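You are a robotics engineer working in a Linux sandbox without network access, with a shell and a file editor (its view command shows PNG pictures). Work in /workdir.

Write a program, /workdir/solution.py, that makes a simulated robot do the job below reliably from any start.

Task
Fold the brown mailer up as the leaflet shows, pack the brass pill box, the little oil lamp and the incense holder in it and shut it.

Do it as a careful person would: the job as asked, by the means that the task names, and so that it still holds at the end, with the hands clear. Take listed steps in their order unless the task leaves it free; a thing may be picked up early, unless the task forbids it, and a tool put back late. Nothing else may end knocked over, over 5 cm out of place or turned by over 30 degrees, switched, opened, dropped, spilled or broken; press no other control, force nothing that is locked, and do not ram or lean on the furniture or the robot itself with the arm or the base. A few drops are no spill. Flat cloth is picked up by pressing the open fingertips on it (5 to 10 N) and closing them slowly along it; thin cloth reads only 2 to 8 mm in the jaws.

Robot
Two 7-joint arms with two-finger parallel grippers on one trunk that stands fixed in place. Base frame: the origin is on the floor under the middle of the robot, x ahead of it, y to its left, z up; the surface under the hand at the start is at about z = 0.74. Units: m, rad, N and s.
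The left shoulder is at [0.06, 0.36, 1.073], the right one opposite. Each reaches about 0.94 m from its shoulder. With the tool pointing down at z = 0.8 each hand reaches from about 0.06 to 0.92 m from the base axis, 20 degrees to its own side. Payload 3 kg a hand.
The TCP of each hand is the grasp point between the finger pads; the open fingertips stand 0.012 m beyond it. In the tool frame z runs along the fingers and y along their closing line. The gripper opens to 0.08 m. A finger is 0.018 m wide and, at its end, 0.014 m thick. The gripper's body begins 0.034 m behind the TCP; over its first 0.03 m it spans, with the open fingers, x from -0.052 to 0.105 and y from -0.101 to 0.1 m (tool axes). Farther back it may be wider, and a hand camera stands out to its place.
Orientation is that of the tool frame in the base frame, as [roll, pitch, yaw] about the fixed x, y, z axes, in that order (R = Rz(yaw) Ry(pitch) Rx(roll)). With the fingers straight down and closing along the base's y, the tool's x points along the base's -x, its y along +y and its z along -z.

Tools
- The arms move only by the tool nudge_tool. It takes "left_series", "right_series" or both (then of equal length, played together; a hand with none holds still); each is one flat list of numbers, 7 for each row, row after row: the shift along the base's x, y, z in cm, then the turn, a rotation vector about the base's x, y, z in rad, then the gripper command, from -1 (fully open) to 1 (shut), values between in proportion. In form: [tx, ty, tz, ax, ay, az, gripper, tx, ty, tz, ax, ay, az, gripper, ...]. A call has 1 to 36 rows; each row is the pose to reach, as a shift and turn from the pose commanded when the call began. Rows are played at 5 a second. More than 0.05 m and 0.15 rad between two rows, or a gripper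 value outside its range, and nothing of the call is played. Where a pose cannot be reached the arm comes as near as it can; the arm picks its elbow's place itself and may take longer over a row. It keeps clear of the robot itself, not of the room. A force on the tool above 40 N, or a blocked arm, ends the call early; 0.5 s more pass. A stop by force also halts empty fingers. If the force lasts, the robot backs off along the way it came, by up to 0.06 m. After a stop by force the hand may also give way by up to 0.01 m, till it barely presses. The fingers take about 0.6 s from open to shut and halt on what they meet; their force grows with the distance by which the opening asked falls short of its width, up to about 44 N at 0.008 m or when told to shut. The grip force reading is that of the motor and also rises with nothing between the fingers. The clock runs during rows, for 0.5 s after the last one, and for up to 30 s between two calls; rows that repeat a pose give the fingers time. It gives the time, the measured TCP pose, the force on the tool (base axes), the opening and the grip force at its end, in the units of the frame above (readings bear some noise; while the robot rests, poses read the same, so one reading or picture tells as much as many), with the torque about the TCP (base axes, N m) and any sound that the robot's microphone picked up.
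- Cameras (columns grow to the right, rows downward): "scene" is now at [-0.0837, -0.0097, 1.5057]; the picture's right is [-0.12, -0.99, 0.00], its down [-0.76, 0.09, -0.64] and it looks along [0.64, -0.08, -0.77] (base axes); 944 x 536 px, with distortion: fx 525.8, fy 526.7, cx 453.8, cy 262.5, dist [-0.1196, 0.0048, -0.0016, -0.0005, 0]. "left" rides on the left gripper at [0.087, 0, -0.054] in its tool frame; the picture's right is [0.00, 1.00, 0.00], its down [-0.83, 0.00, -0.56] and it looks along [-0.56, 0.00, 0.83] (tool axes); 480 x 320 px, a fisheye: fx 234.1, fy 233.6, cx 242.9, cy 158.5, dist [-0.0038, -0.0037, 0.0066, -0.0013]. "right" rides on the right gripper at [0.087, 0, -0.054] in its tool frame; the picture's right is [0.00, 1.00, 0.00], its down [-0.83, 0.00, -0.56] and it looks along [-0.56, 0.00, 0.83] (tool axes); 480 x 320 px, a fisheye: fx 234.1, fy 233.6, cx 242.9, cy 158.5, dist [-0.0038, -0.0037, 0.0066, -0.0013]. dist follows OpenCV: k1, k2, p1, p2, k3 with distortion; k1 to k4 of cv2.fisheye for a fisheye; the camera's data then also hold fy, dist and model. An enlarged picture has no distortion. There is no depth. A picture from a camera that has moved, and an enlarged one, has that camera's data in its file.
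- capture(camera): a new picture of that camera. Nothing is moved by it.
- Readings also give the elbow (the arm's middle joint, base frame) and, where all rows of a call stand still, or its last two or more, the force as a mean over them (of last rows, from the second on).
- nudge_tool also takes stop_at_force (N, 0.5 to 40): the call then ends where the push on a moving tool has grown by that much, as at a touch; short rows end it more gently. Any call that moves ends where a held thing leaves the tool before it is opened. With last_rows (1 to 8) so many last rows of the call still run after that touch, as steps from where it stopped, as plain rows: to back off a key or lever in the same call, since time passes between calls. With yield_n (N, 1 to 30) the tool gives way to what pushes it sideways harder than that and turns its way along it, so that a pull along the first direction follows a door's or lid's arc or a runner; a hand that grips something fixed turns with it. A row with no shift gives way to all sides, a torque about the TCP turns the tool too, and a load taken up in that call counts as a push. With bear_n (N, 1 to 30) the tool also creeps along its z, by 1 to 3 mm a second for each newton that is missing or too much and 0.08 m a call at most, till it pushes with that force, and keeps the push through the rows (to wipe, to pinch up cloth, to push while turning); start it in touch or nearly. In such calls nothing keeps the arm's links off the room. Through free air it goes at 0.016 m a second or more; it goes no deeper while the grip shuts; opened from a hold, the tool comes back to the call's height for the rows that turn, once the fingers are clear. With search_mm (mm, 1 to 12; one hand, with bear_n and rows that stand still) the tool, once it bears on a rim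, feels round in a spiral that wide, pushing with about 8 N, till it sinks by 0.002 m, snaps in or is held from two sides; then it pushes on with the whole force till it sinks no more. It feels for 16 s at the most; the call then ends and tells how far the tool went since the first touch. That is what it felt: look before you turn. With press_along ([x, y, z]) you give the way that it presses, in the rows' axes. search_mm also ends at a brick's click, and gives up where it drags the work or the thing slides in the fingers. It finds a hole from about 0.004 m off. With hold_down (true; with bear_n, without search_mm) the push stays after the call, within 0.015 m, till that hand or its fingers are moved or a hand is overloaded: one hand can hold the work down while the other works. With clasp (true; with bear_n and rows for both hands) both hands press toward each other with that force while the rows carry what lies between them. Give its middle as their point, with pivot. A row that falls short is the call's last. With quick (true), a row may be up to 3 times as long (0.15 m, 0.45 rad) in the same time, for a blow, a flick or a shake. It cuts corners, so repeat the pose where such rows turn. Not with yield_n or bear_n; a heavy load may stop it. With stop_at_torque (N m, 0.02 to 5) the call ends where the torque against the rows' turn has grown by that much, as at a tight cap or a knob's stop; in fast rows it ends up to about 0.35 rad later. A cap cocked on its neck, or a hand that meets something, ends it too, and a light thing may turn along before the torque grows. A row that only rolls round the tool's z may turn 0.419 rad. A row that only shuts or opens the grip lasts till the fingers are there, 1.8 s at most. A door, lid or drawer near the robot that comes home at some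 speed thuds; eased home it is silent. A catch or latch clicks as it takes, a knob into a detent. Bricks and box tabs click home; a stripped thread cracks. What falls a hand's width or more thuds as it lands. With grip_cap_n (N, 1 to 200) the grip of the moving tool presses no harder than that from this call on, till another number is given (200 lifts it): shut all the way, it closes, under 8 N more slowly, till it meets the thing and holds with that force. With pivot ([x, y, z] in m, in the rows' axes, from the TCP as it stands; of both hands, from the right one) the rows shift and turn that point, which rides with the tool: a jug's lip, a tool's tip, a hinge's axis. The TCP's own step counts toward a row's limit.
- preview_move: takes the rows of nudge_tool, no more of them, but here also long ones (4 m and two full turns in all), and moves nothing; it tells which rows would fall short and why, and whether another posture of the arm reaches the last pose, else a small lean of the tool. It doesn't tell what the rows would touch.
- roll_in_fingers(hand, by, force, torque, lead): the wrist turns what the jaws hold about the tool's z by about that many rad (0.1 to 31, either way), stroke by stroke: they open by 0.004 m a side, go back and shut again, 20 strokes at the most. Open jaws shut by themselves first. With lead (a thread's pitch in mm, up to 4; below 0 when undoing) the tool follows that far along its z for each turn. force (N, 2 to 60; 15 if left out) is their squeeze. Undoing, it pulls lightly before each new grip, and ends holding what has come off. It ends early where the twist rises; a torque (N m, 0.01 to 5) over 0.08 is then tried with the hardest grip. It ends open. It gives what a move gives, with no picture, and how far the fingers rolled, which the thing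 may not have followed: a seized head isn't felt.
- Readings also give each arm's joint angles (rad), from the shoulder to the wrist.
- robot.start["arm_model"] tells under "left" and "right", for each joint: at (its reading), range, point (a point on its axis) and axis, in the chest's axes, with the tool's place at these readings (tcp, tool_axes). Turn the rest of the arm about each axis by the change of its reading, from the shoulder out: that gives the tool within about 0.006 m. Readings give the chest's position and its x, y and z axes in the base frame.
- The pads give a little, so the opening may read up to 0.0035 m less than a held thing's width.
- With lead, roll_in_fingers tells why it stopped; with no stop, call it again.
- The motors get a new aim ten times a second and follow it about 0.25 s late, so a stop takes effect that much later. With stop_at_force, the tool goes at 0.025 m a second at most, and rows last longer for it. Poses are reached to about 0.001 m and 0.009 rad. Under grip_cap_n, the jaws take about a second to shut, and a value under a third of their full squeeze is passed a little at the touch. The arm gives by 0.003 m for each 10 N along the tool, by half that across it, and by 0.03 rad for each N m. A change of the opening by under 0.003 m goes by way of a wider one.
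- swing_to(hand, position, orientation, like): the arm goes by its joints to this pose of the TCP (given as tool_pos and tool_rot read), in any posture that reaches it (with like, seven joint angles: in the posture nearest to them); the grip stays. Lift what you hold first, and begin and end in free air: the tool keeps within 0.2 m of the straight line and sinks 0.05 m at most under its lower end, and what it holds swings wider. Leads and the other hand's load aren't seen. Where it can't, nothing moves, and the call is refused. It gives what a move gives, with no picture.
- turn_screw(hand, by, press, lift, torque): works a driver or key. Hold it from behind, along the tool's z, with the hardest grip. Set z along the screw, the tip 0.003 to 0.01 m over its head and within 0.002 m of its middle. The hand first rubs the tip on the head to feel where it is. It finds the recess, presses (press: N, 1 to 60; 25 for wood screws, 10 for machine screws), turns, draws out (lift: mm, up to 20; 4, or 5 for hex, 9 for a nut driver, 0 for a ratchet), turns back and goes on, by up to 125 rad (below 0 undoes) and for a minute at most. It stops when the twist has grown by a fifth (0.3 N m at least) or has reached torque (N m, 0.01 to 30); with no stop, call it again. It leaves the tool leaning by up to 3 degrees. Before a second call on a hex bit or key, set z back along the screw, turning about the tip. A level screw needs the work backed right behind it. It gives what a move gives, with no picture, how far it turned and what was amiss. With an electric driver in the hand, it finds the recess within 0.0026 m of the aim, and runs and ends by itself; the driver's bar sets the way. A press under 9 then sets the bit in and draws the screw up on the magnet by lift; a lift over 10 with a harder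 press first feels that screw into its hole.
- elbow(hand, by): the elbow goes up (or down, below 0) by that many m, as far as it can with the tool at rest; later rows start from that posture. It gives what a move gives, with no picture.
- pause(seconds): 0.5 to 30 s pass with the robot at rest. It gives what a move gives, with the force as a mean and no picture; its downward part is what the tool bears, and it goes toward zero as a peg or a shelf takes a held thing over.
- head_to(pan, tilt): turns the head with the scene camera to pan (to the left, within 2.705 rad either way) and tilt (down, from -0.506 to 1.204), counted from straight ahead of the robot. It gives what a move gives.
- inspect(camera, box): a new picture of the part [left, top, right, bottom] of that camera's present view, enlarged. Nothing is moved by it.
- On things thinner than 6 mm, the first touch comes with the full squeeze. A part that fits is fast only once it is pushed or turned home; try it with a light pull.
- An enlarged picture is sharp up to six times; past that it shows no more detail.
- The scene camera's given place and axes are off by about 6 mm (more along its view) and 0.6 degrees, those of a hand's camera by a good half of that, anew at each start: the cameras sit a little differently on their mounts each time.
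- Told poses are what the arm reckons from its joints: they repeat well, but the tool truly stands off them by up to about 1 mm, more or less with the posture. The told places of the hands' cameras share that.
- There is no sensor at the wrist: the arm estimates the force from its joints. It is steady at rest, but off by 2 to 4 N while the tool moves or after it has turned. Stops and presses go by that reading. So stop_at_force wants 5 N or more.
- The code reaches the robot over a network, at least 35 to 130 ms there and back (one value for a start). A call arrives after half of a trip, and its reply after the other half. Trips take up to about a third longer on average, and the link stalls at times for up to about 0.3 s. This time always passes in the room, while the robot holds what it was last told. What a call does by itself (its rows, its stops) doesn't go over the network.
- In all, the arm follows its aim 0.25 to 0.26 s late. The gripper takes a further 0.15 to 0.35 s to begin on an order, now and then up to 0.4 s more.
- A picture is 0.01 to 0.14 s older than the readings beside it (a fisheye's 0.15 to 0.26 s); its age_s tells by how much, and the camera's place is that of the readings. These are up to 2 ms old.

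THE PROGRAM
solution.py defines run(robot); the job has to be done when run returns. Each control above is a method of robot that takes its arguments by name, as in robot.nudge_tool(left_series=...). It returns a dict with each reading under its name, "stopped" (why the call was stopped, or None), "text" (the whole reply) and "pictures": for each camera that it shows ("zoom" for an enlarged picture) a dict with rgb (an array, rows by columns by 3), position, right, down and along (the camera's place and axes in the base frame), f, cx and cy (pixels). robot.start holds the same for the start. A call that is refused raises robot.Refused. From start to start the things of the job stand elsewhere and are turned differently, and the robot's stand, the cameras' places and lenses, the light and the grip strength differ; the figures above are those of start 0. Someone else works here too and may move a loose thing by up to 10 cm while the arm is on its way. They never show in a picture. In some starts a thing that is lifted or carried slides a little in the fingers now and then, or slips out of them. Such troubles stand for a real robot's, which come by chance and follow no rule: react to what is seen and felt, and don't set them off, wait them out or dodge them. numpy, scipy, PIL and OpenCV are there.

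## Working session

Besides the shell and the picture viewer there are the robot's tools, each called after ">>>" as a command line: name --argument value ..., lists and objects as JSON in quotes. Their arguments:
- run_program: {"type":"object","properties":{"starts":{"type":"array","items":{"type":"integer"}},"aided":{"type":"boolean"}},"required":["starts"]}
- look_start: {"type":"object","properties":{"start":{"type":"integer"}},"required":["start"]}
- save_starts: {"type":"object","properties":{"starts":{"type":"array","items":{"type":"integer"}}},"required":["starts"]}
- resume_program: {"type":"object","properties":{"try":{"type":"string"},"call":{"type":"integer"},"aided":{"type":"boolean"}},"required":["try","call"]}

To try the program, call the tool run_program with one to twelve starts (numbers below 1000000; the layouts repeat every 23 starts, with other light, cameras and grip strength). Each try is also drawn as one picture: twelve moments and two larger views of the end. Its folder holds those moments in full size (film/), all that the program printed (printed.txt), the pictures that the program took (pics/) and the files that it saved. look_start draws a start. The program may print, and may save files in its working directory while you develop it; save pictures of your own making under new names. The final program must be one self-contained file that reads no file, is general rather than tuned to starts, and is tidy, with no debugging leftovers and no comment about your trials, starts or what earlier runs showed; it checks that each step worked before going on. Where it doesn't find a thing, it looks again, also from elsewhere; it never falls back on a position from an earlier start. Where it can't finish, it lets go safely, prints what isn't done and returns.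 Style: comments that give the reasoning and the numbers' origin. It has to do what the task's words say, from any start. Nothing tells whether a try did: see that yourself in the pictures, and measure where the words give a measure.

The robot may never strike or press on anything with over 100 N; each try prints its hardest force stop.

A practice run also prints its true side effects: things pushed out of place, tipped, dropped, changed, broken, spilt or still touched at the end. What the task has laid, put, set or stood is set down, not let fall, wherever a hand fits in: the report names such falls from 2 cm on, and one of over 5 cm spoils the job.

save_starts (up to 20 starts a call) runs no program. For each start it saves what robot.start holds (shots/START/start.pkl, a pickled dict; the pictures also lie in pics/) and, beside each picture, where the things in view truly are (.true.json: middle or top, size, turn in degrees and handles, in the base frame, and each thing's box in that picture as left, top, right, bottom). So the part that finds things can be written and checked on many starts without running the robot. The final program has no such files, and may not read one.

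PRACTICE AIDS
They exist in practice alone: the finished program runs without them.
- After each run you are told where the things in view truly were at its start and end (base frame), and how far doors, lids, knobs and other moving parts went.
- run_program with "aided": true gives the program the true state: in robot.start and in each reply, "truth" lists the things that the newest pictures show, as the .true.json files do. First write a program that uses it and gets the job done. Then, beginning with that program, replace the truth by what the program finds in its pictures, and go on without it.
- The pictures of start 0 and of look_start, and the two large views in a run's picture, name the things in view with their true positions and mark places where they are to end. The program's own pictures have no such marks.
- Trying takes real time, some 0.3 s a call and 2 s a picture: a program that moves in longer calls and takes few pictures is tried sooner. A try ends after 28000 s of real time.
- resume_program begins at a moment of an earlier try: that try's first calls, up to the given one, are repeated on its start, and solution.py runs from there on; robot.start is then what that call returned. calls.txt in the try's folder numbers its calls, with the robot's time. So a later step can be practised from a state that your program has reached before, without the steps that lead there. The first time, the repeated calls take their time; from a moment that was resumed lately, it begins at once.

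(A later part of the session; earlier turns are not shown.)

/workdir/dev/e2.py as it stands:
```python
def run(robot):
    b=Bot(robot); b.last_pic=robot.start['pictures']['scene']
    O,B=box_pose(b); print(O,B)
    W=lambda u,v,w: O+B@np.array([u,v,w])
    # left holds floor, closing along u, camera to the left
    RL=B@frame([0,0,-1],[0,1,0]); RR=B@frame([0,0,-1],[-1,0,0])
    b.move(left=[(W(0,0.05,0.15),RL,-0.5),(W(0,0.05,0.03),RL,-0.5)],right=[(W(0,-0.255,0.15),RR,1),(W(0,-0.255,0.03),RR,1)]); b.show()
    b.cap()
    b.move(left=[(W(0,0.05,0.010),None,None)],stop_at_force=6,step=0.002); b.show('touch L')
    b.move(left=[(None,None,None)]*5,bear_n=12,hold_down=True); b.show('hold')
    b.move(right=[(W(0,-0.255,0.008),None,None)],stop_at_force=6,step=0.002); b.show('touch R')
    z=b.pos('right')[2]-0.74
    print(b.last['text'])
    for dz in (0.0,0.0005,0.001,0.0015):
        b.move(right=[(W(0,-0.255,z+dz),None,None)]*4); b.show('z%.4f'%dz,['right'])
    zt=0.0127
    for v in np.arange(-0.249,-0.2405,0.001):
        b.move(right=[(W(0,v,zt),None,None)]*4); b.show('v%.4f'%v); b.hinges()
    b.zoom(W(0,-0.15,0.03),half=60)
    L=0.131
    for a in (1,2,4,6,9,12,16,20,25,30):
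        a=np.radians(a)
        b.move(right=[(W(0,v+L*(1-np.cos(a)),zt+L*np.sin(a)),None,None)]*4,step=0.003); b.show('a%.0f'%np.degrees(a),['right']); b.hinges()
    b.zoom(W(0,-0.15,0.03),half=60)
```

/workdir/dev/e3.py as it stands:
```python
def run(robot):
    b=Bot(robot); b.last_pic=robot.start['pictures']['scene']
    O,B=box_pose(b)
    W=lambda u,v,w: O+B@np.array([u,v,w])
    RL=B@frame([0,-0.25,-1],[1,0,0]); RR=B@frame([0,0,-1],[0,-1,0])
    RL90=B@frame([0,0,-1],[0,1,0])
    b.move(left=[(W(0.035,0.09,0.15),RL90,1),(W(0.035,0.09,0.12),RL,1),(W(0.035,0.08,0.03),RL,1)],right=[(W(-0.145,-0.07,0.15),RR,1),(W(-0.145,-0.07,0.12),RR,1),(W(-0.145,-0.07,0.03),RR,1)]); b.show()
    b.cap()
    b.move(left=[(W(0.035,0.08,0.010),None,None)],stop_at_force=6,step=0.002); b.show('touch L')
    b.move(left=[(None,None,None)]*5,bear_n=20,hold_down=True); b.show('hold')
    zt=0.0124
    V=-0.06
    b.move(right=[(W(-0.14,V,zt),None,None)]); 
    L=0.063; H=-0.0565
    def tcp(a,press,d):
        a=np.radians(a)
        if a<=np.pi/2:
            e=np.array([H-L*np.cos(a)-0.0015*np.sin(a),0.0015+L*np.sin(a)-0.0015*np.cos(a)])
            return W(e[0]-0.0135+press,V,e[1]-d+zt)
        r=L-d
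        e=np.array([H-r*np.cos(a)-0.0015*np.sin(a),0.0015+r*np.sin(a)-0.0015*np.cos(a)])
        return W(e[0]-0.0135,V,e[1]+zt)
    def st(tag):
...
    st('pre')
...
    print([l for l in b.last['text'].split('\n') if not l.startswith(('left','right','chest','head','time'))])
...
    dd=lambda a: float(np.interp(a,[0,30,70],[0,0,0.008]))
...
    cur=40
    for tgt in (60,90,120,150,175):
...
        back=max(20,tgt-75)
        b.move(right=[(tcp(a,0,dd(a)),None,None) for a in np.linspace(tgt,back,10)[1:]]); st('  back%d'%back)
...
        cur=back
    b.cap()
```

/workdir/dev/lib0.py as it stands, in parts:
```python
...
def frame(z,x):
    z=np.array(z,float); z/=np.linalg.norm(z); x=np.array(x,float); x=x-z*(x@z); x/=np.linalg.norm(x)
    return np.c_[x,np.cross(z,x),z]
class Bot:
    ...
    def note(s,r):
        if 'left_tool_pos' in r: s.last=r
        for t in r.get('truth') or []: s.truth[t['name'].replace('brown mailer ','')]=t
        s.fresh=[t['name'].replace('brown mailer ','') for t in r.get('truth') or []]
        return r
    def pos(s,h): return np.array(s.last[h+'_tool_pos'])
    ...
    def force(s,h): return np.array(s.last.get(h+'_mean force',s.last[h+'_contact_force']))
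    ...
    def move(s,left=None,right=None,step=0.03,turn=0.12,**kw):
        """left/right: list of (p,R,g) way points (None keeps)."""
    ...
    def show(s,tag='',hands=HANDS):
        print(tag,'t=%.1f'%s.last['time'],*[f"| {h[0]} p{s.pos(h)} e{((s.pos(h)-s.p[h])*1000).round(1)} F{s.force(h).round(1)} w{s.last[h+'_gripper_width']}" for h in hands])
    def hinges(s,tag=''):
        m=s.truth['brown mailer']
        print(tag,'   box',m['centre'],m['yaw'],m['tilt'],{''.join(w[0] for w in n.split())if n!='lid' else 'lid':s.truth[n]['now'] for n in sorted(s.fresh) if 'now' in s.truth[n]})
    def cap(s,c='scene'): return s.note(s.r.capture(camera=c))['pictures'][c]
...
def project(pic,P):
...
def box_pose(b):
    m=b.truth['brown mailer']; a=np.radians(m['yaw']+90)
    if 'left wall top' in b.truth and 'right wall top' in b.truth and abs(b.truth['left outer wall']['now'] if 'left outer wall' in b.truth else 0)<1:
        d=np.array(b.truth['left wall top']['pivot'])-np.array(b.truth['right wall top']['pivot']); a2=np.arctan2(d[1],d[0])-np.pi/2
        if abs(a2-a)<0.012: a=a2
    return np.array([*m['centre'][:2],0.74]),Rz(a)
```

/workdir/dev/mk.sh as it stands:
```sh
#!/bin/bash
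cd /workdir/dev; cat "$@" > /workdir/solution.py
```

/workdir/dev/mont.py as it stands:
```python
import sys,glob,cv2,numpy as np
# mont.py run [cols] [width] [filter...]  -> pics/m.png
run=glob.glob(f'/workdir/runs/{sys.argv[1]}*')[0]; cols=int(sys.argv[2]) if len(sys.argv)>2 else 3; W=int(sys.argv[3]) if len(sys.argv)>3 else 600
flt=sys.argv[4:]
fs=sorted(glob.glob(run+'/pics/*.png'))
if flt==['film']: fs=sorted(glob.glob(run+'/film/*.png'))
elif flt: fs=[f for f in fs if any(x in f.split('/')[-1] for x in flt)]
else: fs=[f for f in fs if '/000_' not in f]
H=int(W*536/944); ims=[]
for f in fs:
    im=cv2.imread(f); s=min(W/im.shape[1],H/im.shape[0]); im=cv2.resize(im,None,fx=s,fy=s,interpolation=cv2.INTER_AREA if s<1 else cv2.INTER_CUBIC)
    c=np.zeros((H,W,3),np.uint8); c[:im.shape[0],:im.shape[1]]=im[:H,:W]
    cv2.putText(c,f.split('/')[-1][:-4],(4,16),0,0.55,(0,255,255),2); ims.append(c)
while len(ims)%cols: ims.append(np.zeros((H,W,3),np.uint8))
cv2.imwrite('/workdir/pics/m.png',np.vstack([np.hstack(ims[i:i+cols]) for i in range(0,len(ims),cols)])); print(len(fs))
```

View /workdir/pics/m.png

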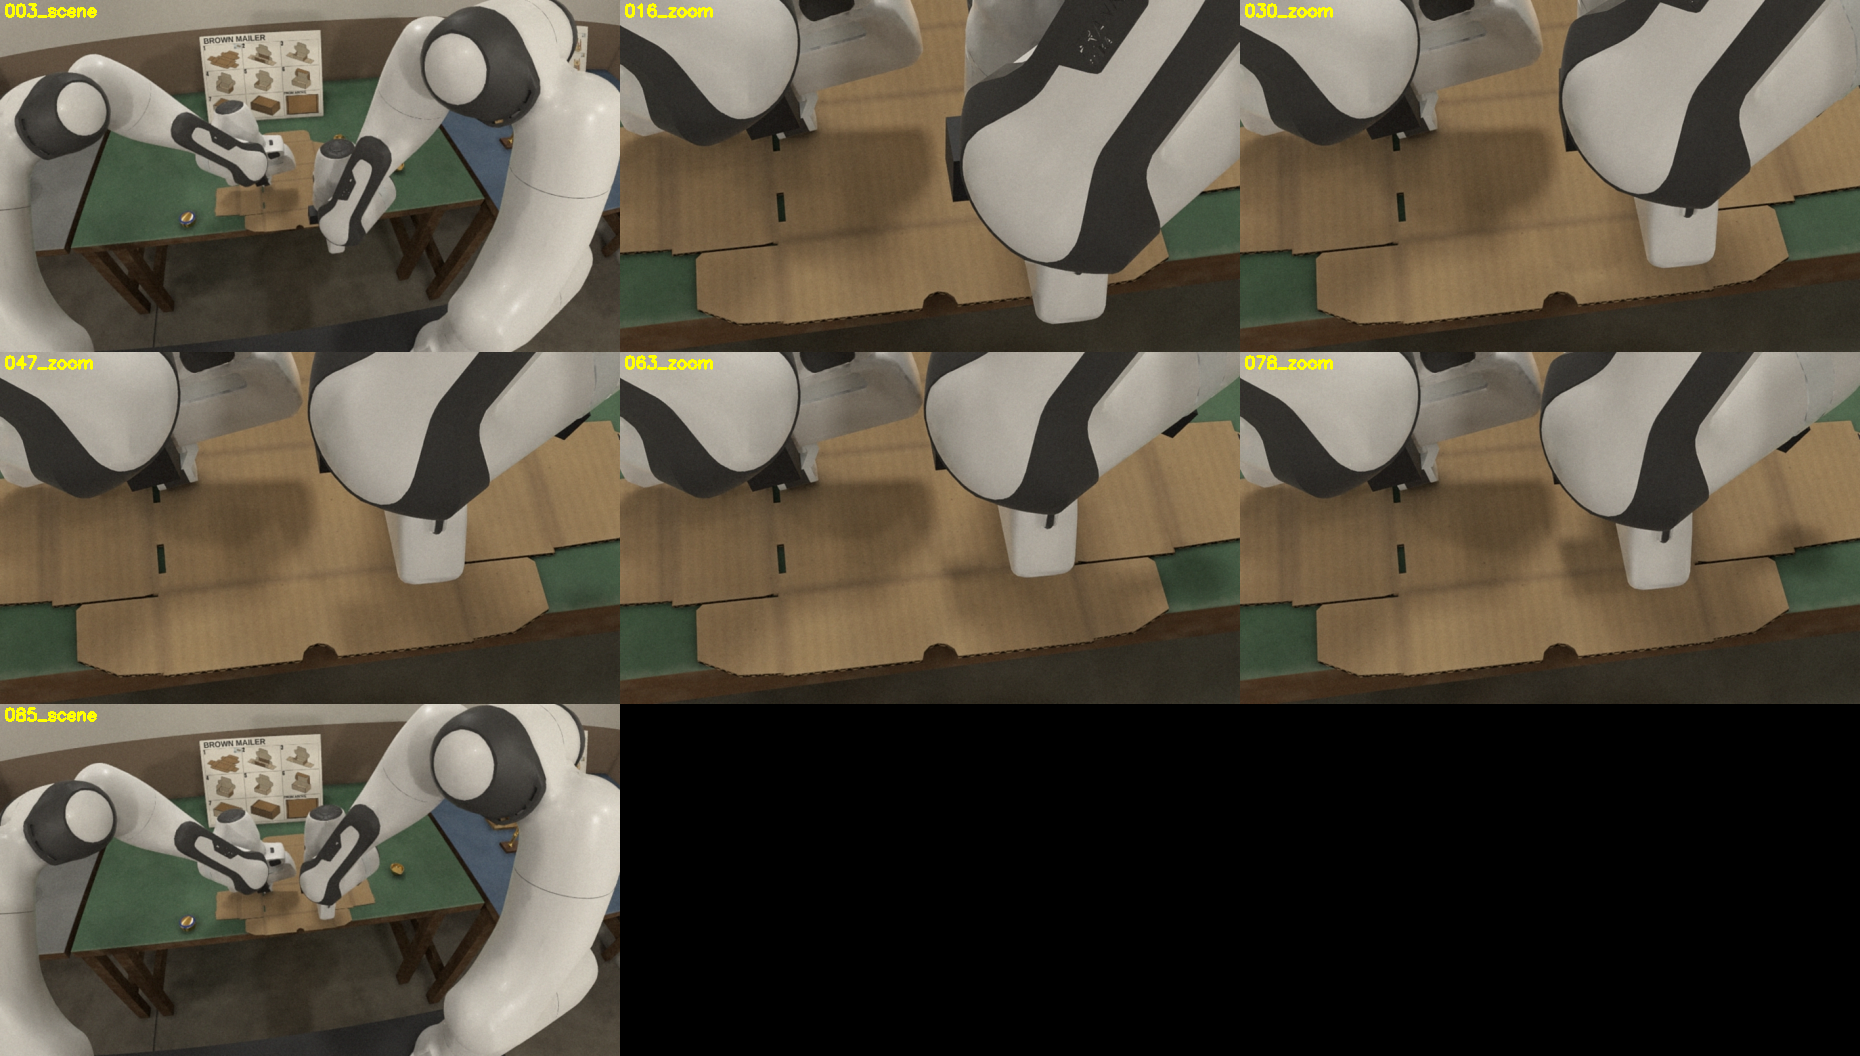

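```bash
cd /workdir
cd dev; python3 - <<'EOF'
s=open('e3.py').read()
s=s[:s.index("    def st(tag)")]+'''    def st(tag):
        print(tag,'F',b.force('right').round(1),'p',(B.T@(b.pos('right')-O)*1000).round(1),[b.truth[k]['now'] for k in b.fresh if 'front wall' in k],b.truth['brown mailer']['centre'][:2],b.truth['brown mailer']['tilt'])
    st('pre')
    b.move(right=[(None,None,None)]*8,bear_n=6,press_along=list(B[:,0])); st('press')
    print([l for l in b.last['text'].split('\\n') if not l.startswith(('left','right','chest','head','time'))])
    p0=b.p['right'].copy(); c0=tcp(0,0,0)
    b.move(right=[(p0+tcp(a,0,0)-c0,None,None) for a in np.linspace(0,40,14)[1:]],bear_n=6,press_along=list(B[:,0])); st('40')
    if b.truth['front wall']['now']<20: return
    dd=lambda a: float(np.interp(a,[0,30,70],[0,0,0.008]))
    pp=lambda a: 0.001
    cur=40
    for tgt in (60,90,120,150,175):
        b.move(right=[(tcp(a,pp(a),dd(a)),None,None) for a in np.arange(cur,tgt+1,5)]+[(None,None,None)]*2); st('a%d'%tgt)
        back=max(20,tgt-75)
        b.move(right=[(tcp(a,0,dd(a)),None,None) for a in np.linspace(tgt,back,10)[1:]]); st('  back%d'%back)
        b.note(robot.pause(seconds=10)); st('  wait')
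        cur=back
    b.cap()
'''
s=s.replace("bear_n=12,hold_down","bear_n=20,hold_down")
open('e3.py','w').write(s)
EOF
./mk.sh lib0.py e3.py
```

```text
(no output)
```

>>> run_program --starts '[14]' --aided true

```text
start 14: the program ran to its end; ended at 17 s after 7 calls; force stops 0; side effects: mailer is still touched; picture: runs/007_start14/film.png
truly, at the start (base frame, m): brown mailer middle [0.55, -0.095, 0.741], turned -91.0 degrees; brass pill box middle [0.497, 0.211, 0.751], turned 107.0 degrees; brown mailer inside top [0.554, -0.095, 0.743], turned -91.0 degrees; little oil lamp middle [0.605, -0.428, 0.75], turned -88.0 degrees; incense holder middle [0.764, -0.279, 0.751], turned 145.0 degrees; brown mailer right inner wall middle [0.546, -0.294, 0.741], turned to 0.0 degrees (shut 90.0, open 0.0); brown mailer left front ear middle [0.465, 0.027, 0.741], turned to -0.0 degrees (shut 90.0, open 0.0); brown mailer right wall top middle [0.547, -0.259, 0.741], turned to 0.0 degrees (shut 90.0, open 0.0); brown mailer front wall middle [0.462, -0.093, 0.741], turned to -0.0 degrees (shut 90.0, open 0.0); brown mailer left outer wall middle [0.552, 0.035, 0.741], turned to -0.0 degrees (shut 90.0, open 0.0); brown mailer left wall top middle [0.553, 0.07, 0.741], turned to 0.0 degrees (shut 90.0, open 0.0); brown mailer left inner wall middle [0.553, 0.105, 0.741], turned to 0.0 degrees (shut 90.0, open 0.0); brown mailer right outer wall middle [0.547, -0.224, 0.741], turned to -0.0 degrees (shut 90.0, open 0.0); brown mailer right front ear middle [0.461, -0.213, 0.741], turned to -0.0 degrees (shut 90.0, open 0.0); brown mailer right back ear middle [0.634, -0.216, 0.741], turned to 0.0 degrees (shut 90.0, open 0.0); brown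 mailer left back ear middle [0.638, 0.024, 0.741], turned to 0.0 degrees (shut 90.0, open 0.0)
truly, at the end (base frame, m): brown mailer middle [0.558, -0.098, 0.741], turned -88.0 degrees; brass pill box middle [0.497, 0.211, 0.751], turned 107.0 degrees; brown mailer inside top [0.562, -0.098, 0.743], turned -88.0 degrees; little oil lamp middle [0.605, -0.428, 0.75], turned -88.0 degrees; incense holder middle [0.764, -0.279, 0.751], turned 145.0 degrees; brown mailer left outer wall middle [0.554, 0.032, 0.742], turned to 0.7 degrees (shut 90.0, open 0.0); brown mailer left back ear middle [0.641, 0.024, 0.742], turned to 1.0 degrees (shut 90.0, open 0.0); brown mailer front wall middle [0.471, -0.101, 0.742], turned to 0.2 degrees (shut 90.0, open 0.0); brown mailer right front ear middle [0.476, -0.221, 0.742], turned to 0.1 degrees (shut 90.0, open 0.0); brown mailer left wall top middle [0.553, 0.066, 0.742], turned to 0.0 degrees (shut 90.0, open 0.0); brown mailer back wall middle [0.646, -0.095, 0.742], turned to 0.1 degrees (shut 90.0, open 0.0); brown mailer left inner wall middle [0.552, 0.101, 0.743], turned to 0.0 degrees (shut 90.0, open 0.0); brown mailer left front ear middle [0.468, 0.019, 0.742], turned to 1.0 degrees (shut 90.0, open 0.0); brown mailer left lid wing middle [0.729, 0.018, 0.742], turned to 1.1 degrees (shut 90.0, open 0.0); brown mailer right outer wall middle [0.563, -0.228, 0.742], turned to 0.5 degrees (shut 90.0, open 0.0); brown mailer lid middle [0.733, -0.093, 0.742], turned to -0.1 degrees (shut 90.0, open 0.0)
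truly, parts that move: brown mailer right inner wall turns from 90 (shut) to 0 (open) degrees: 0 at the start, 0 to 0 on the way, 0 at the end; brown mailer left front ear turns from 90 (shut) to 0 (open) degrees: -0 at the start, -0 to 1 on the way, 1 at the end; brown mailer right wall top turns from 90 (shut) to 0 (open) degrees: 0 at the start, 0 to 0 on the way, 0 at the end; brown mailer front wall turns from 90 (shut) to 0 (open) degrees: -0 at the start, -0.1 to 0.2 on the way, 0.2 at the end; brown mailer left outer wall turns from 90 (shut) to 0 (open) degrees: -0 at the start, -0 to 0.7 on the way, 0.7 at the end; brown mailer left wall top turns from 90 (shut) to 0 (open) degrees: 0 at the start, 0 to 0 on the way, 0 at the end; brown mailer left inner wall turns from 90 (shut) to 0 (open) degrees: 0 at the start, 0 to 0 on the way, 0 at the end; brown mailer right outer wall turns from 90 (shut) to 0 (open) degrees: -0 at the start, -0 to 0.5 on the way, 0.5 at the end
 t=7.0 | l p[ 0.5864 -0.016   0.7706] e[-0.1 -0.3  0.6] F[ 0.2 -2.   1.7] w0.0 | r p[ 0.4025 -0.1625  0.7699] e[-1.2 -0.2 -0.1] F[1.9 3.  3. ] w0.0
STOPPED stopped in row 8 (left hand): the force on the tool changed by as much
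touch L t=9.3 | l p[ 0.5866 -0.0159  0.7583] e[0. 0. 0.] F[-1.3 -0.2  1. ] w0.0 | r p[ 0.4028 -0.1625  0.7701] e[-0.9 -0.2  0.1] F[2.7 2.7 3.2] w0.0
hold t=10.9 | l p[ 0.5877 -0.0171  0.7562] e[0. 0. 0.] F[-5.7  4.8 15.5] w0.0 | r p[ 0.4025 -0.1625  0.7703] e[-1.2 -0.2  0.3] F[2.  3.3 3.1] w0.0
pre F [2.3 1.1 3.3] p [-140.9  -60.    12.7] [0.0] [0.551, -0.096] 0
press F [-0.6  0.4  4.8] p [-127.5  -61.9   12. ] [-0.1] [0.554, -0.096] 0
[]
40 F [2.2 2.1 1.9] p [-108.1  -60.1   53.2] [0.2] [0.558, -0.098] 0
```

```bash
cd /workdir/dev; python3 - <<'EOF'
s=open('e3.py').read()
s=s.replace("RL=B@frame([0,-0.25,-1],[1,0,0])","RL=B@frame([0,0,-1],[1,0,0])")
s=s.replace("left=[(W(0.035,0.09,0.15),RL90,1),(W(0.035,0.09,0.12),RL,1),(W(0.035,0.08,0.03),RL,1)]","left=[(W(0.035,0.06,0.15),RL90,-1),(W(0.035,0.06,0.12),RL,-1),(W(0.035,0.06,0.03),RL,-1)]")
s=s.replace("W(0.035,0.08,0.010)","W(0.035,0.06,0.010)").replace("V=-0.06","V=-0.08").replace("-0.145,-0.07","-0.145,-0.08")
a=s.index("    b.move(right=[(None,None,None)]*8,bear_n"); e=s.index("    if b.truth['front wall']")
s=s[:a]+'''    for pr in (0.001,0.0025,0.004,0.0055):
        b.move(right=[(tcp(0,pr,0),None,None)]*3); st('press')
    for a in (1.5,3,5,8,12,18,25,32,40):
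        b.move(right=[(tcp(a,np.interp(a,[15,40],[0.0055,0.003]),0),None,None)]*3,step=0.002); st('a%.0f'%a)
'''+s[e:]
s=s.replace("pp=lambda a: 0.001","pp=lambda a: 0.002")
open('e3.py','w').write(s)
EOF
./mk.sh lib0.py e3.py
```

```text
(no output)
```

>>> run_program --starts '[14]' --aided true

```text
start 14: the program ran to its end; ended at 30 s after 18 calls; force stops 0; side effects: mailer is still touched; mailer left side is still touched; picture: runs/008_start14/film.png
truly, at the start (base frame, m): brown mailer middle [0.55, -0.095, 0.741], turned -91.0 degrees; brass pill box middle [0.497, 0.211, 0.751], turned 107.0 degrees; brown mailer inside top [0.554, -0.095, 0.743], turned -91.0 degrees; little oil lamp middle [0.605, -0.428, 0.75], turned -88.0 degrees; incense holder middle [0.764, -0.279, 0.751], turned 145.0 degrees; brown mailer right inner wall middle [0.546, -0.294, 0.741], turned to 0.0 degrees (shut 90.0, open 0.0); brown mailer left front ear middle [0.465, 0.027, 0.741], turned to -0.0 degrees (shut 90.0, open 0.0); brown mailer right wall top middle [0.547, -0.259, 0.741], turned to 0.0 degrees (shut 90.0, open 0.0); brown mailer front wall middle [0.462, -0.093, 0.741], turned to -0.0 degrees (shut 90.0, open 0.0); brown mailer left outer wall middle [0.552, 0.035, 0.741], turned to -0.0 degrees (shut 90.0, open 0.0); brown mailer left wall top middle [0.553, 0.07, 0.741], turned to 0.0 degrees (shut 90.0, open 0.0); brown mailer left inner wall middle [0.553, 0.105, 0.741], turned to 0.0 degrees (shut 90.0, open 0.0); brown mailer right outer wall middle [0.547, -0.224, 0.741], turned to -0.0 degrees (shut 90.0, open 0.0); brown mailer right front ear middle [0.461, -0.213, 0.741], turned to -0.0 degrees (shut 90.0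, open 0.0); brown mailer right back ear middle [0.634, -0.216, 0.741], turned to 0.0 degrees (shut 90.0, open 0.0); brown mailer left back ear middle [0.638, 0.024, 0.741], turned to 0.0 degrees (shut 90.0, open 0.0)
truly, at the end (base frame, m): brown mailer middle [0.553, -0.096, 0.741], turned -90.0 degrees; brass pill box middle [0.497, 0.211, 0.751], turned 107.0 degrees; brown mailer inside top [0.557, -0.096, 0.743], turned -90.0 degrees; little oil lamp middle [0.605, -0.428, 0.75], turned -88.0 degrees; incense holder middle [0.764, -0.279, 0.751], turned 145.0 degrees; brown mailer right front ear middle [0.465, -0.215, 0.742], turned to 0.0 degrees (shut 90.0, open 0.0); brown mailer left outer wall middle [0.554, 0.034, 0.741], turned to 0.0 degrees (shut 90.0, open 0.0); brown mailer back wall middle [0.641, -0.096, 0.741], turned to 0.0 degrees (shut 90.0, open 0.0); brown mailer left back ear middle [0.641, 0.024, 0.742], turned to 0.0 degrees (shut 90.0, open 0.0); brown mailer front wall middle [0.465, -0.095, 0.742], turned to -0.0 degrees (shut 90.0, open 0.0); brown mailer left wall top middle [0.554, 0.069, 0.742], turned to 0.0 degrees (shut 90.0, open 0.0); brown mailer left front ear middle [0.467, 0.025, 0.742], turned to 0.0 degrees (shut 90.0, open 0.0); brown mailer right outer wall middle [0.552, -0.226, 0.742], turned to 0.0 degrees (shut 90.0, open 0.0); brown mailer left inner wall middle [0.555, 0.103, 0.742], turned to -0.0 degrees (shut 90.0, open 0.0); brown mailer left lid wing middle [0.729, 0.013, 0.742], turned to 0.0 degrees (shut 90.0, open 0.0); brown mailer lid middle [0.727, -0.097, 0.742], turned to -0.0 degrees (shut 90.0, open 0.0)
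truly, parts that move: brown mailer right inner wall turns from 90 (shut) to 0 (open) degrees: 0 at the start, 0 to 0 on the way, 0 at the end; brown mailer left front ear turns from 90 (shut) to 0 (open) degrees: -0 at the start, -0 to -0 on the way, 0 at the end; brown mailer right wall top turns from 90 (shut) to 0 (open) degrees: 0 at the start, 0 to 0 on the way, 0 at the end; brown mailer front wall turns from 90 (shut) to 0 (open) degrees: -0 at the start, -0 to 8.6 on the way, -0 at the end; brown mailer left outer wall turns from 90 (shut) to 0 (open) degrees: -0 at the start, -0 to -0 on the way, 0 at the end; brown mailer left wall top turns from 90 (shut) to 0 (open) degrees: 0 at the start, 0 to 0 on the way, 0 at the end; brown mailer left inner wall turns from 90 (shut) to 0 (open) degrees: 0 at the start, 0 to 0 on the way, -0 at the end; brown mailer right outer wall turns from 90 (shut) to 0 (open) degrees: -0 at the start, -0 to -0 on the way, 0 at the end
 t=6.8 | l p[ 0.5863 -0.0359  0.7704] e[ 0.2 -0.2  0.4] F[-2.2 -1.8  2.6] w0.08 | r p[ 0.4031 -0.1716  0.7701] e[-0.4  0.7  0.1] F[1.8 2.6 4.2] w0.0
STOPPED stopped in row 10 (left hand): the force on the tool changed by as muc
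touch L t=9.3 | l p[ 0.5863 -0.0358  0.7557] e[0. 0. 0.] F[0.  1.5 0.9] w0.08 | r p[ 0.4033 -0.1722  0.7697] e[-0.2  0.1 -0.3] F[2.3 2.5 3.5] w0.0
hold t=10.9 | l p[ 0.5865 -0.0365  0.7553] e[0. 0. 0.] F[-6.4  5.2 16.7] w0.0796 | r p[ 0.4029 -0.1721  0.77  ] e[-0.6  0.2  0. ] F[2.  3.1 3.2] w0.0
pre F [2.4 1.2 3.4] p [-140.7  -79.7   12.2] [-0.0] [0.55, -0.095] 0
press F [2.7 2.3 3.3] p [-132.7  -80.4   12.6] [0.0] [0.55, -0.095] 0
press F [-0.7  1.3  5.6] p [-132.2  -80.2   12.1] [-0.0] [0.551, -0.095] 0
press F [-2.2  0.5  4.6] p [-130.8  -80.4   12. ] [-0.0] [0.551, -0.095] 0
press F [-3.   0.3  3.9] p [-130.3  -80.5   12.1] [-0.0] [0.552, -0.095] 0
a2 F [-1.9  0.5  1.9] p [-130.2  -80.6   12.6] [0.4] [0.552, -0.095] 0
a3 F [-1.4  1.   3. ] p [-130.   -81.    14.3] [2.0] [0.552, -0.095] 0
a5 F [-0.2 -0.5  2.3] p [-129.4  -80.9   16.3] [3.7] [0.552, -0.095] 0
a8 F [-0.   1.3  1.2] p [-129.1  -80.2   19.9] [6.4] [0.553, -0.096] 0
a12 F [ 0.2 -0.   0.8] p [-127.9  -80.    23.9] [8.6] [0.553, -0.096] 0
a18 F [3.  1.7 2.9] p [-125.1  -79.6   31.9] [-0.0] [0.553, -0.096] 0
a25 F [3.1 1.8 2.6] p [-123.5  -79.9   38.8] [-0.0] [0.553, -0.096] 0
a32 F [2.  2.2 2. ] p [-121.1  -79.6   45.5] [-0.0] [0.553, -0.096] 0
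a40 F [2.3 3.1 3.9] p [-116.8  -80.    52.2] [-0.0] [0.553, -0.096] 0
```

```bash
cd /workdir; cat > dev/topview.py <<'EOF'
import sys; sys.path.insert(0,'/workdir/dev')
from lib0 import *
import pickle,glob
def truth(s):
    T={}
    for f in glob.glob(f'/workdir/shots/{s}/pics/*.true.json'):
        for t in json.load(open(f))['things']: T[t['name']]=t
    return T
def top(pic,z=0.74,res=0.004,x0=0.2,x1=1.15,y0=-0.7,y1=0.7):
    X,Y=np.meshgrid(np.arange(x1,x0,-res),np.arange(y1,y0,-res),indexing='ij')
    uv=project(pic,np.c_[X.ravel(),Y.ravel(),np.full(X.size,z)]).astype(np.float32).reshape(*X.shape,2)
    return cv2.remap(pic['rgb'],uv[...,0],uv[...,1],cv2.INTER_LINEAR)
if __name__=='__main__':
    ims=[]
    for s in range(23):
        d=pickle.load(open(f'/workdir/shots/{s}/start.pkl','rb'))
        im=top(d['pictures']['scene'],res=0.0045)[...,::-1].copy(); cv2.putText(im,str(s),(3,15),0,0.55,(0,255,255),2); ims.append(im)
    ims.append(ims[0]*0)
    cv2.imwrite('/workdir/pics/m.png',np.vstack([np.hstack(ims[i*6:i*6+6]) for i in range(4)]))
EOF
python3 dev/topview.py
```

```text
(no output)
```

View /workdir/pics/m.png

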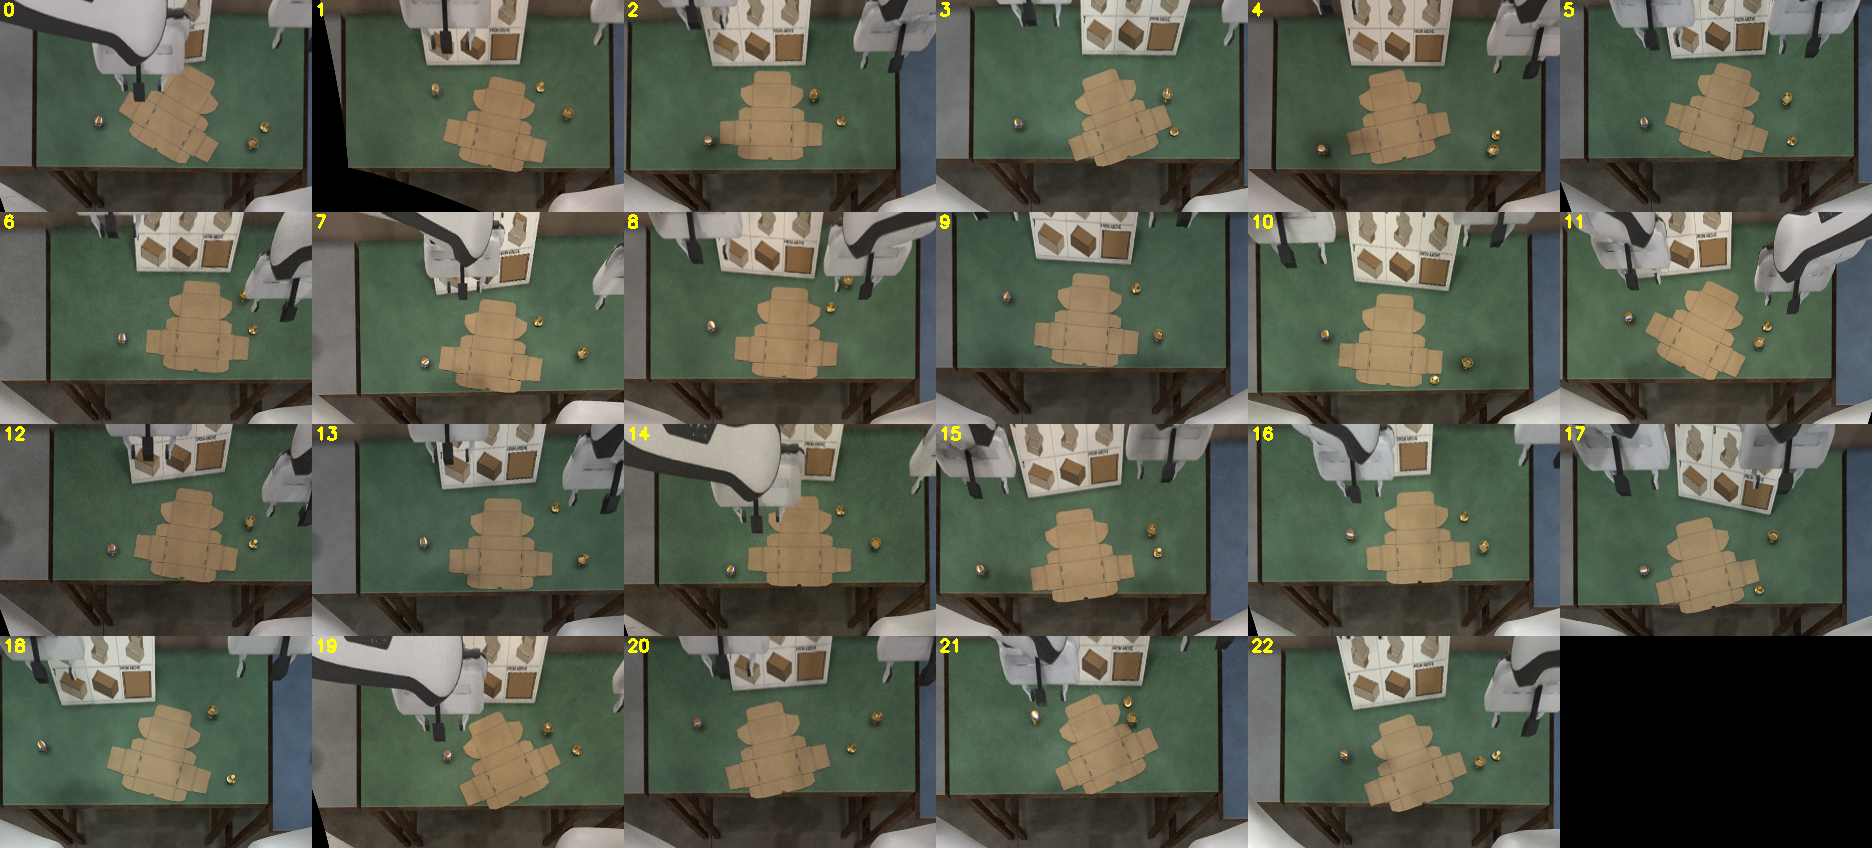

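```bash
cd /workdir/dev; cat > e4.py <<'EOF'
def run(robot):
    b=Bot(robot); b.last_pic=robot.start['pictures']['scene']
    O,B=box_pose(b)
    W=lambda u,v,w: O+B@np.array([u,v,w])
    RL=B@frame([0,0,-1],[1,0,0]); RL90=B@frame([0,0,-1],[0,1,0])
    t=np.radians(40)
    RR=B@frame([np.sin(t),0,-np.cos(t)],[-1,0,0])
    b.move(left=[(W(0.035,0.045,0.15),RL90,-1),(W(0.035,0.045,0.12),RL,-1),(W(0.035,0.045,0.03),RL,-1)],right=[(W(-0.22,-0.15,0.15),RR,1)])
    b.move(left=[(W(0.035,0.045,0.010),None,None)],stop_at_force=6,step=0.002)
    b.move(left=[(None,None,None)]*5,bear_n=10); b.show('hold',['left'])
    b.move(left=[(b.p['left']+[-0.055,0,0],None,None)],bear_n=10,step=0.005); b.show('drag',['left']); b.hinges()
    b.move(left=[(None,None,None)]*5,bear_n=20,hold_down=True); b.show('hold',['left'])
    b.cap()
    O,B=box_pose(b)
    H=-0.0565; V=-0.075
    def tcp(a,r=0.048):
        # the rounded upper corner of the fingertip (radius 3.5) touches the wall's outer face
        a=np.radians(a); n=np.array([-np.sin(a),0,-np.cos(a)]); d=np.array([-np.cos(a),0,np.sin(a)])
        tt=np.radians(np.interp(np.degrees(a),[60,120],[55,10]))
        R=B@frame([np.sin(tt),0,-np.cos(tt)],[-1,0,0])
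        c=np.array([H,V,0.0015])+d*r+n*0.005
        return W(*c)-R@np.array([-0.0055,0,0.0085]),R,None
    def st(tag):
        print(tag,'F',b.force('right').round(1),[b.truth[k]['now'] for k in b.fresh if 'front wall' in k],b.truth['brown mailer']['centre'],b.truth['brown mailer']['tilt'])
    p,R,_=tcp(-35)
    b.move(right=[(p+[-0.06,0,0.05],R,None),(p+[-0.04,0,0],R,None),(p,R,None)]+[(None,None,None)]*2); st('start')
    cur=-35
    for tgt in (30,60,90,120,150):
        for a in np.arange(max(cur,0)+15,tgt+1,15):
            b.move(right=[tcp(x) for x in np.linspace(cur,a,5)[1:]]+[(None,None,None)]*2); st('a%d'%a); cur=a
        back=max(-30,tgt-75)
        b.move(right=[tcp(a) for a in np.linspace(tgt,back,10)[1:]]); st('  back%d'%back)
        b.note(robot.pause(seconds=10)); st('  wait')
        cur=back
    b.cap()
EOF
./mk.sh lib0.py e4.py
```

```text
(no output)
```

>>> run_program --starts '[14]' --aided true

```text
start 14: the program ran to its end; ended at 119 s after 44 calls; force stops 0; side effects: none; picture: runs/009_start14/film.png
truly, at the start (base frame, m): brown mailer middle [0.55, -0.095, 0.741], turned -91.0 degrees; brass pill box middle [0.497, 0.211, 0.751], turned 107.0 degrees; brown mailer inside top [0.554, -0.095, 0.743], turned -91.0 degrees; little oil lamp middle [0.605, -0.428, 0.75], turned -88.0 degrees; incense holder middle [0.764, -0.279, 0.751], turned 145.0 degrees; brown mailer right inner wall middle [0.546, -0.294, 0.741], turned to 0.0 degrees (shut 90.0, open 0.0); brown mailer left front ear middle [0.465, 0.027, 0.741], turned to -0.0 degrees (shut 90.0, open 0.0); brown mailer right wall top middle [0.547, -0.259, 0.741], turned to 0.0 degrees (shut 90.0, open 0.0); brown mailer front wall middle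 [0.462, -0.093, 0.741], turned to -0.0 degrees (shut 90.0, open 0.0); brown mailer left outer wall middle [0.552, 0.035, 0.741], turned to -0.0 degrees (shut 90.0, open 0.0); brown mailer left wall top middle [0.553, 0.07, 0.741], turned to 0.0 degrees (shut 90.0, open 0.0); brown mailer left inner wall middle [0.553, 0.105, 0.741], turned to 0.0 degrees (shut 90.0, open 0.0); brown mailer right outer wall middle [0.547, -0.224, 0.741], turned to -0.0 degrees (shut 90.0, open 0.0); brown mailer right front ear middle [0.461, -0.213, 0.741], turned to -0.0 degrees (shut 90.0, open 0.0); brown mailer right back ear middle [0.634, -0.216, 0.741], turned to 0.0 degrees (shut 90.0, open 0.0); brown mailer left back ear middle [0.638, 0.024, 0.741], turned to 0.0 degrees (shut 90.0, open 0.0)
truly, at the end (base frame, m): brown mailer middle [0.55, -0.095, 0.741], turned -91.0 degrees; brass pill box middle [0.497, 0.211, 0.751], turned 107.0 degrees; brown mailer inside top [0.554, -0.095, 0.743], turned -91.0 degrees; little oil lamp middle [0.605, -0.428, 0.75], turned -88.0 degrees; incense holder middle [0.764, -0.279, 0.751], turned 145.0 degrees; brown mailer front wall middle [0.462, -0.093, 0.741], turned to -0.0 degrees (shut 90.0, open 0.0); brown mailer left outer wall middle [0.552, 0.035, 0.741], turned to -0.0 degrees (shut 90.0, open 0.0); brown mailer left front ear middle [0.465, 0.027, 0.741], turned to -0.0 degrees (shut 90.0, open 0.0); brown mailer left wall top middle [0.553, 0.07, 0.741], turned to 0.0 degrees (shut 90.0, open 0.0); brown mailer back wall middle [0.638, -0.096, 0.741], turned to -0.0 degrees (shut 90.0, open 0.0); brown mailer left back ear middle [0.638, 0.024, 0.741], turned to 0.0 degrees (shut 90.0, open 0.0); brown mailer left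 inner wall middle [0.553, 0.105, 0.741], turned to 0.0 degrees (shut 90.0, open 0.0); brown mailer right front ear middle [0.461, -0.213, 0.741], turned to -0.0 degrees (shut 90.0, open 0.0); brown mailer right outer wall middle [0.547, -0.224, 0.741], turned to -0.0 degrees (shut 90.0, open 0.0); brown mailer right back ear middle [0.634, -0.216, 0.741], turned to 0.0 degrees (shut 90.0, open 0.0); brown mailer lid middle [0.724, -0.098, 0.741], turned to -0.0 degrees (shut 90.0, open 0.0)
truly, parts that move: brown mailer right inner wall turns from 90 (shut) to 0 (open) degrees: 0 at the start, 0 to 0 on the way, 0 at the end; brown mailer left front ear turns from 90 (shut) to 0 (open) degrees: -0 at the start, -0 to -0 on the way, -0 at the end; brown mailer right wall top turns from 90 (shut) to 0 (open) degrees: 0 at the start, 0 to 0 on the way, 0 at the end; brown mailer front wall turns from 90 (shut) to 0 (open) degrees: -0 at the start, -0 to -0 on the way, -0 at the end; brown mailer left outer wall turns from 90 (shut) to 0 (open) degrees: -0 at the start, -0 to -0 on the way, -0 at the end; brown mailer left wall top turns from 90 (shut) to 0 (open) degrees: 0 at the start, 0 to 0 on the way, 0 at the end; brown mailer left inner wall turns from 90 (shut) to 0 (open) degrees: 0 at the start, 0 to 0 on the way, 0 at the end; brown mailer right outer wall turns from 90 (shut) to 0 (open) degrees: -0 at the start, -0 to -0 on the way, -0 at the end
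0.12095770138643278 ['right hand out of reach, approached as far as the arm can: row 1 (row 1: joint 5, 6 at its end (1 is at the shoulder); short by 0.003 m and 0.052 rad)', "right joints allow a turn about the tool's z of: [4.363, -1.222]"]
a120 F [-0.3  0.1  1.3] [-0.0] [0.55, -0.095, 0.741] 0
SHORT right [-0.107  -0.0921  0.2055] 0.11397913730581433 ["right hand out of reach, approached as far as the arm can: row 6 (row 6: the arm would meet the robot's body; short by 0.008 m and 0.105 rad)", "right joints allow a turn about the tool's z of: [0.349, -2.269]"]
  back45 F [ 2.6 -1.8  1. ] [-0.0] [0.55, -0.095, 0.741] 0
  wait F [ 2.6 -1.2  0.6] [-0.0] [0.55, -0.095, 0.741] 0
SHORT right [-0.1068 -0.0923  0.2051] 0.1159828377434839 ["right joints allow a turn about the tool's z of: [4.014, -2.443]"]
a60 F [ 0.3 -0.8  0.7] [-0.0] [0.55, -0.095, 0.741] 0
SHORT right [-0.1075 -0.0919  0.2055] 0.11508617882470024 ["right joints allow a turn about the tool's z of: [4.189, -2.443]"]
a75 F [ 0.9 -1.   1.6] [-0.0] [0.55, -0.095, 0.741] 0
SHORT right [-0.1066 -0.0923  0.2051] 0.11739205069231254 ["right joints allow a turn about the tool's z of: [4.363, -1.745]"]
a90 F [ 2.4 -0.6  1.4] [-0.0] [0.55, -0.095, 0.741] 0
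SHORT right [-0.1143 -0.0924  0.2039] 0.014765049408783586 ['right hand out of reach, approached as far as the arm can: row 3 (row 3: joint 5, 6 at its end (1 is at the shoulder); short by 0.004 m and 0.052 rad)', "right joints allow a turn about the tool's z of: [4.363, -1.222]"]
a105 F [ 1.  -0.6  2. ] [-0.0] [0.55, -0.095, 0.741] 0
SHORT right [-0.1267 -0.0922  0.2047] 0.18463661417613533 ['right hand out of reach, approached as far as the arm can: row 1 (row 1: joint 5, 6 at its end (1 is at the shoulder); short by 0.003 m and 0.052 rad)', "right joints allow a turn about the tool's z of: [4.363, -1.222]"]
a120 F [ 1.2 -1.4  1.2] [-0.0] [0.55, -0.095, 0.741] 0
SHORT right [-0.1272 -0.0921  0.2049] 0.1766021039712416 ["right joints allow a turn about the tool's z of: [4.538, -1.396]"]
a135 F [-0.6 -1.1  0.8] [-0.0] [0.55, -0.095, 0.741] 0
SHORT right [-0.1268 -0.0922  0.2051] 0.1766021039712416 ["right joints allow a turn about the tool's z of: [4.538, -1.396]"]
a150 F [0.4 0.2 1.8] [-0.0] [0.55, -0.095, 0.741] 0
SHORT right [-0.1242 -0.0926  0.2061] 0.1444844930559254 ["right joints allow a turn about the tool's z of: [0.0, -0.175]"]
  back75 F [ 2.7 -1.   0.4] [-0.0] [0.55, -0.095, 0.741] 0
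  wait F [ 2.  -1.   0.9] [-0.0] [0.55, -0.095, 0.741] 0
```

```bash
cd /workdir; head -8 runs/009*/printed.txt | cut -c1-330; python3 dev/mont.py 009 2 700 scene
```

```text
SHORT left [-0.0126  0.0071  0.1319] 1.6815737938108657 ["right hand out of reach, approached as far as the arm can: row 13 (row 13: the arm would meet the robot's body; short by 0.006 m and 0.017 rad)", "left joints allow a turn about the tool's z of: [3.316, -3.316]", "right joints allow a turn about the tool's z of: [0.0, -2.
SHORT right [ 0.0179 -0.0192  0.0112] 0.061381183036485945 ["right hand out of reach, approached as far as the arm can: row 13 (row 13: the arm would meet the robot's body; short by 0.006 m and 0.017 rad)", "left joints allow a turn about the tool's z of: [3.316, -3.316]", "right joints allow a turn about the tool's z of: [0.0, 
SHORT left [-0.0122  0.0067  0.1326] 1.6835737936528703 ["left joints allow a turn about the tool's z of: [3.316, -3.316]"]
hold t=7.6 | l p[ 0.5736 -0.0441  0.8628] e[0. 0. 0.] F[-0.   0.7  0.5] w0.08
drag t=10.3 | l p[ 0.518  -0.0441  0.8211] e[0. 0. 0.] F[ 0.2  1.7 -0.2] w0.08
    box [0.55, -0.095, 0.741] -91.0 0 {'bw': -0.0, 'fw': -0.0, 'lbe': 0.0, 'lfe': -0.0, 'liw': 0.0, 'low': -0.0, 'lwt': 0.0, 'lid': -0.0, 'rbe': 0.0, 'rfe': -0.0, 'row': -0.0}
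hold t=11.9 | l p[ 0.5181 -0.0446  0.7926] e[0. 0. 0.] F[-0.1  0.6  0.1] w0.08
SHORT right [-0.1    -0.0916  0.191 ] 0.3269644884771399 ["right hand out of reach, approached as far as the arm can: row 1 (row 1: the arm would meet the robot's body; short by 0.027 m and 0.052 rad)", "right joints allow a turn about the tool's z of: [0.0, -2.618]"]
3
```

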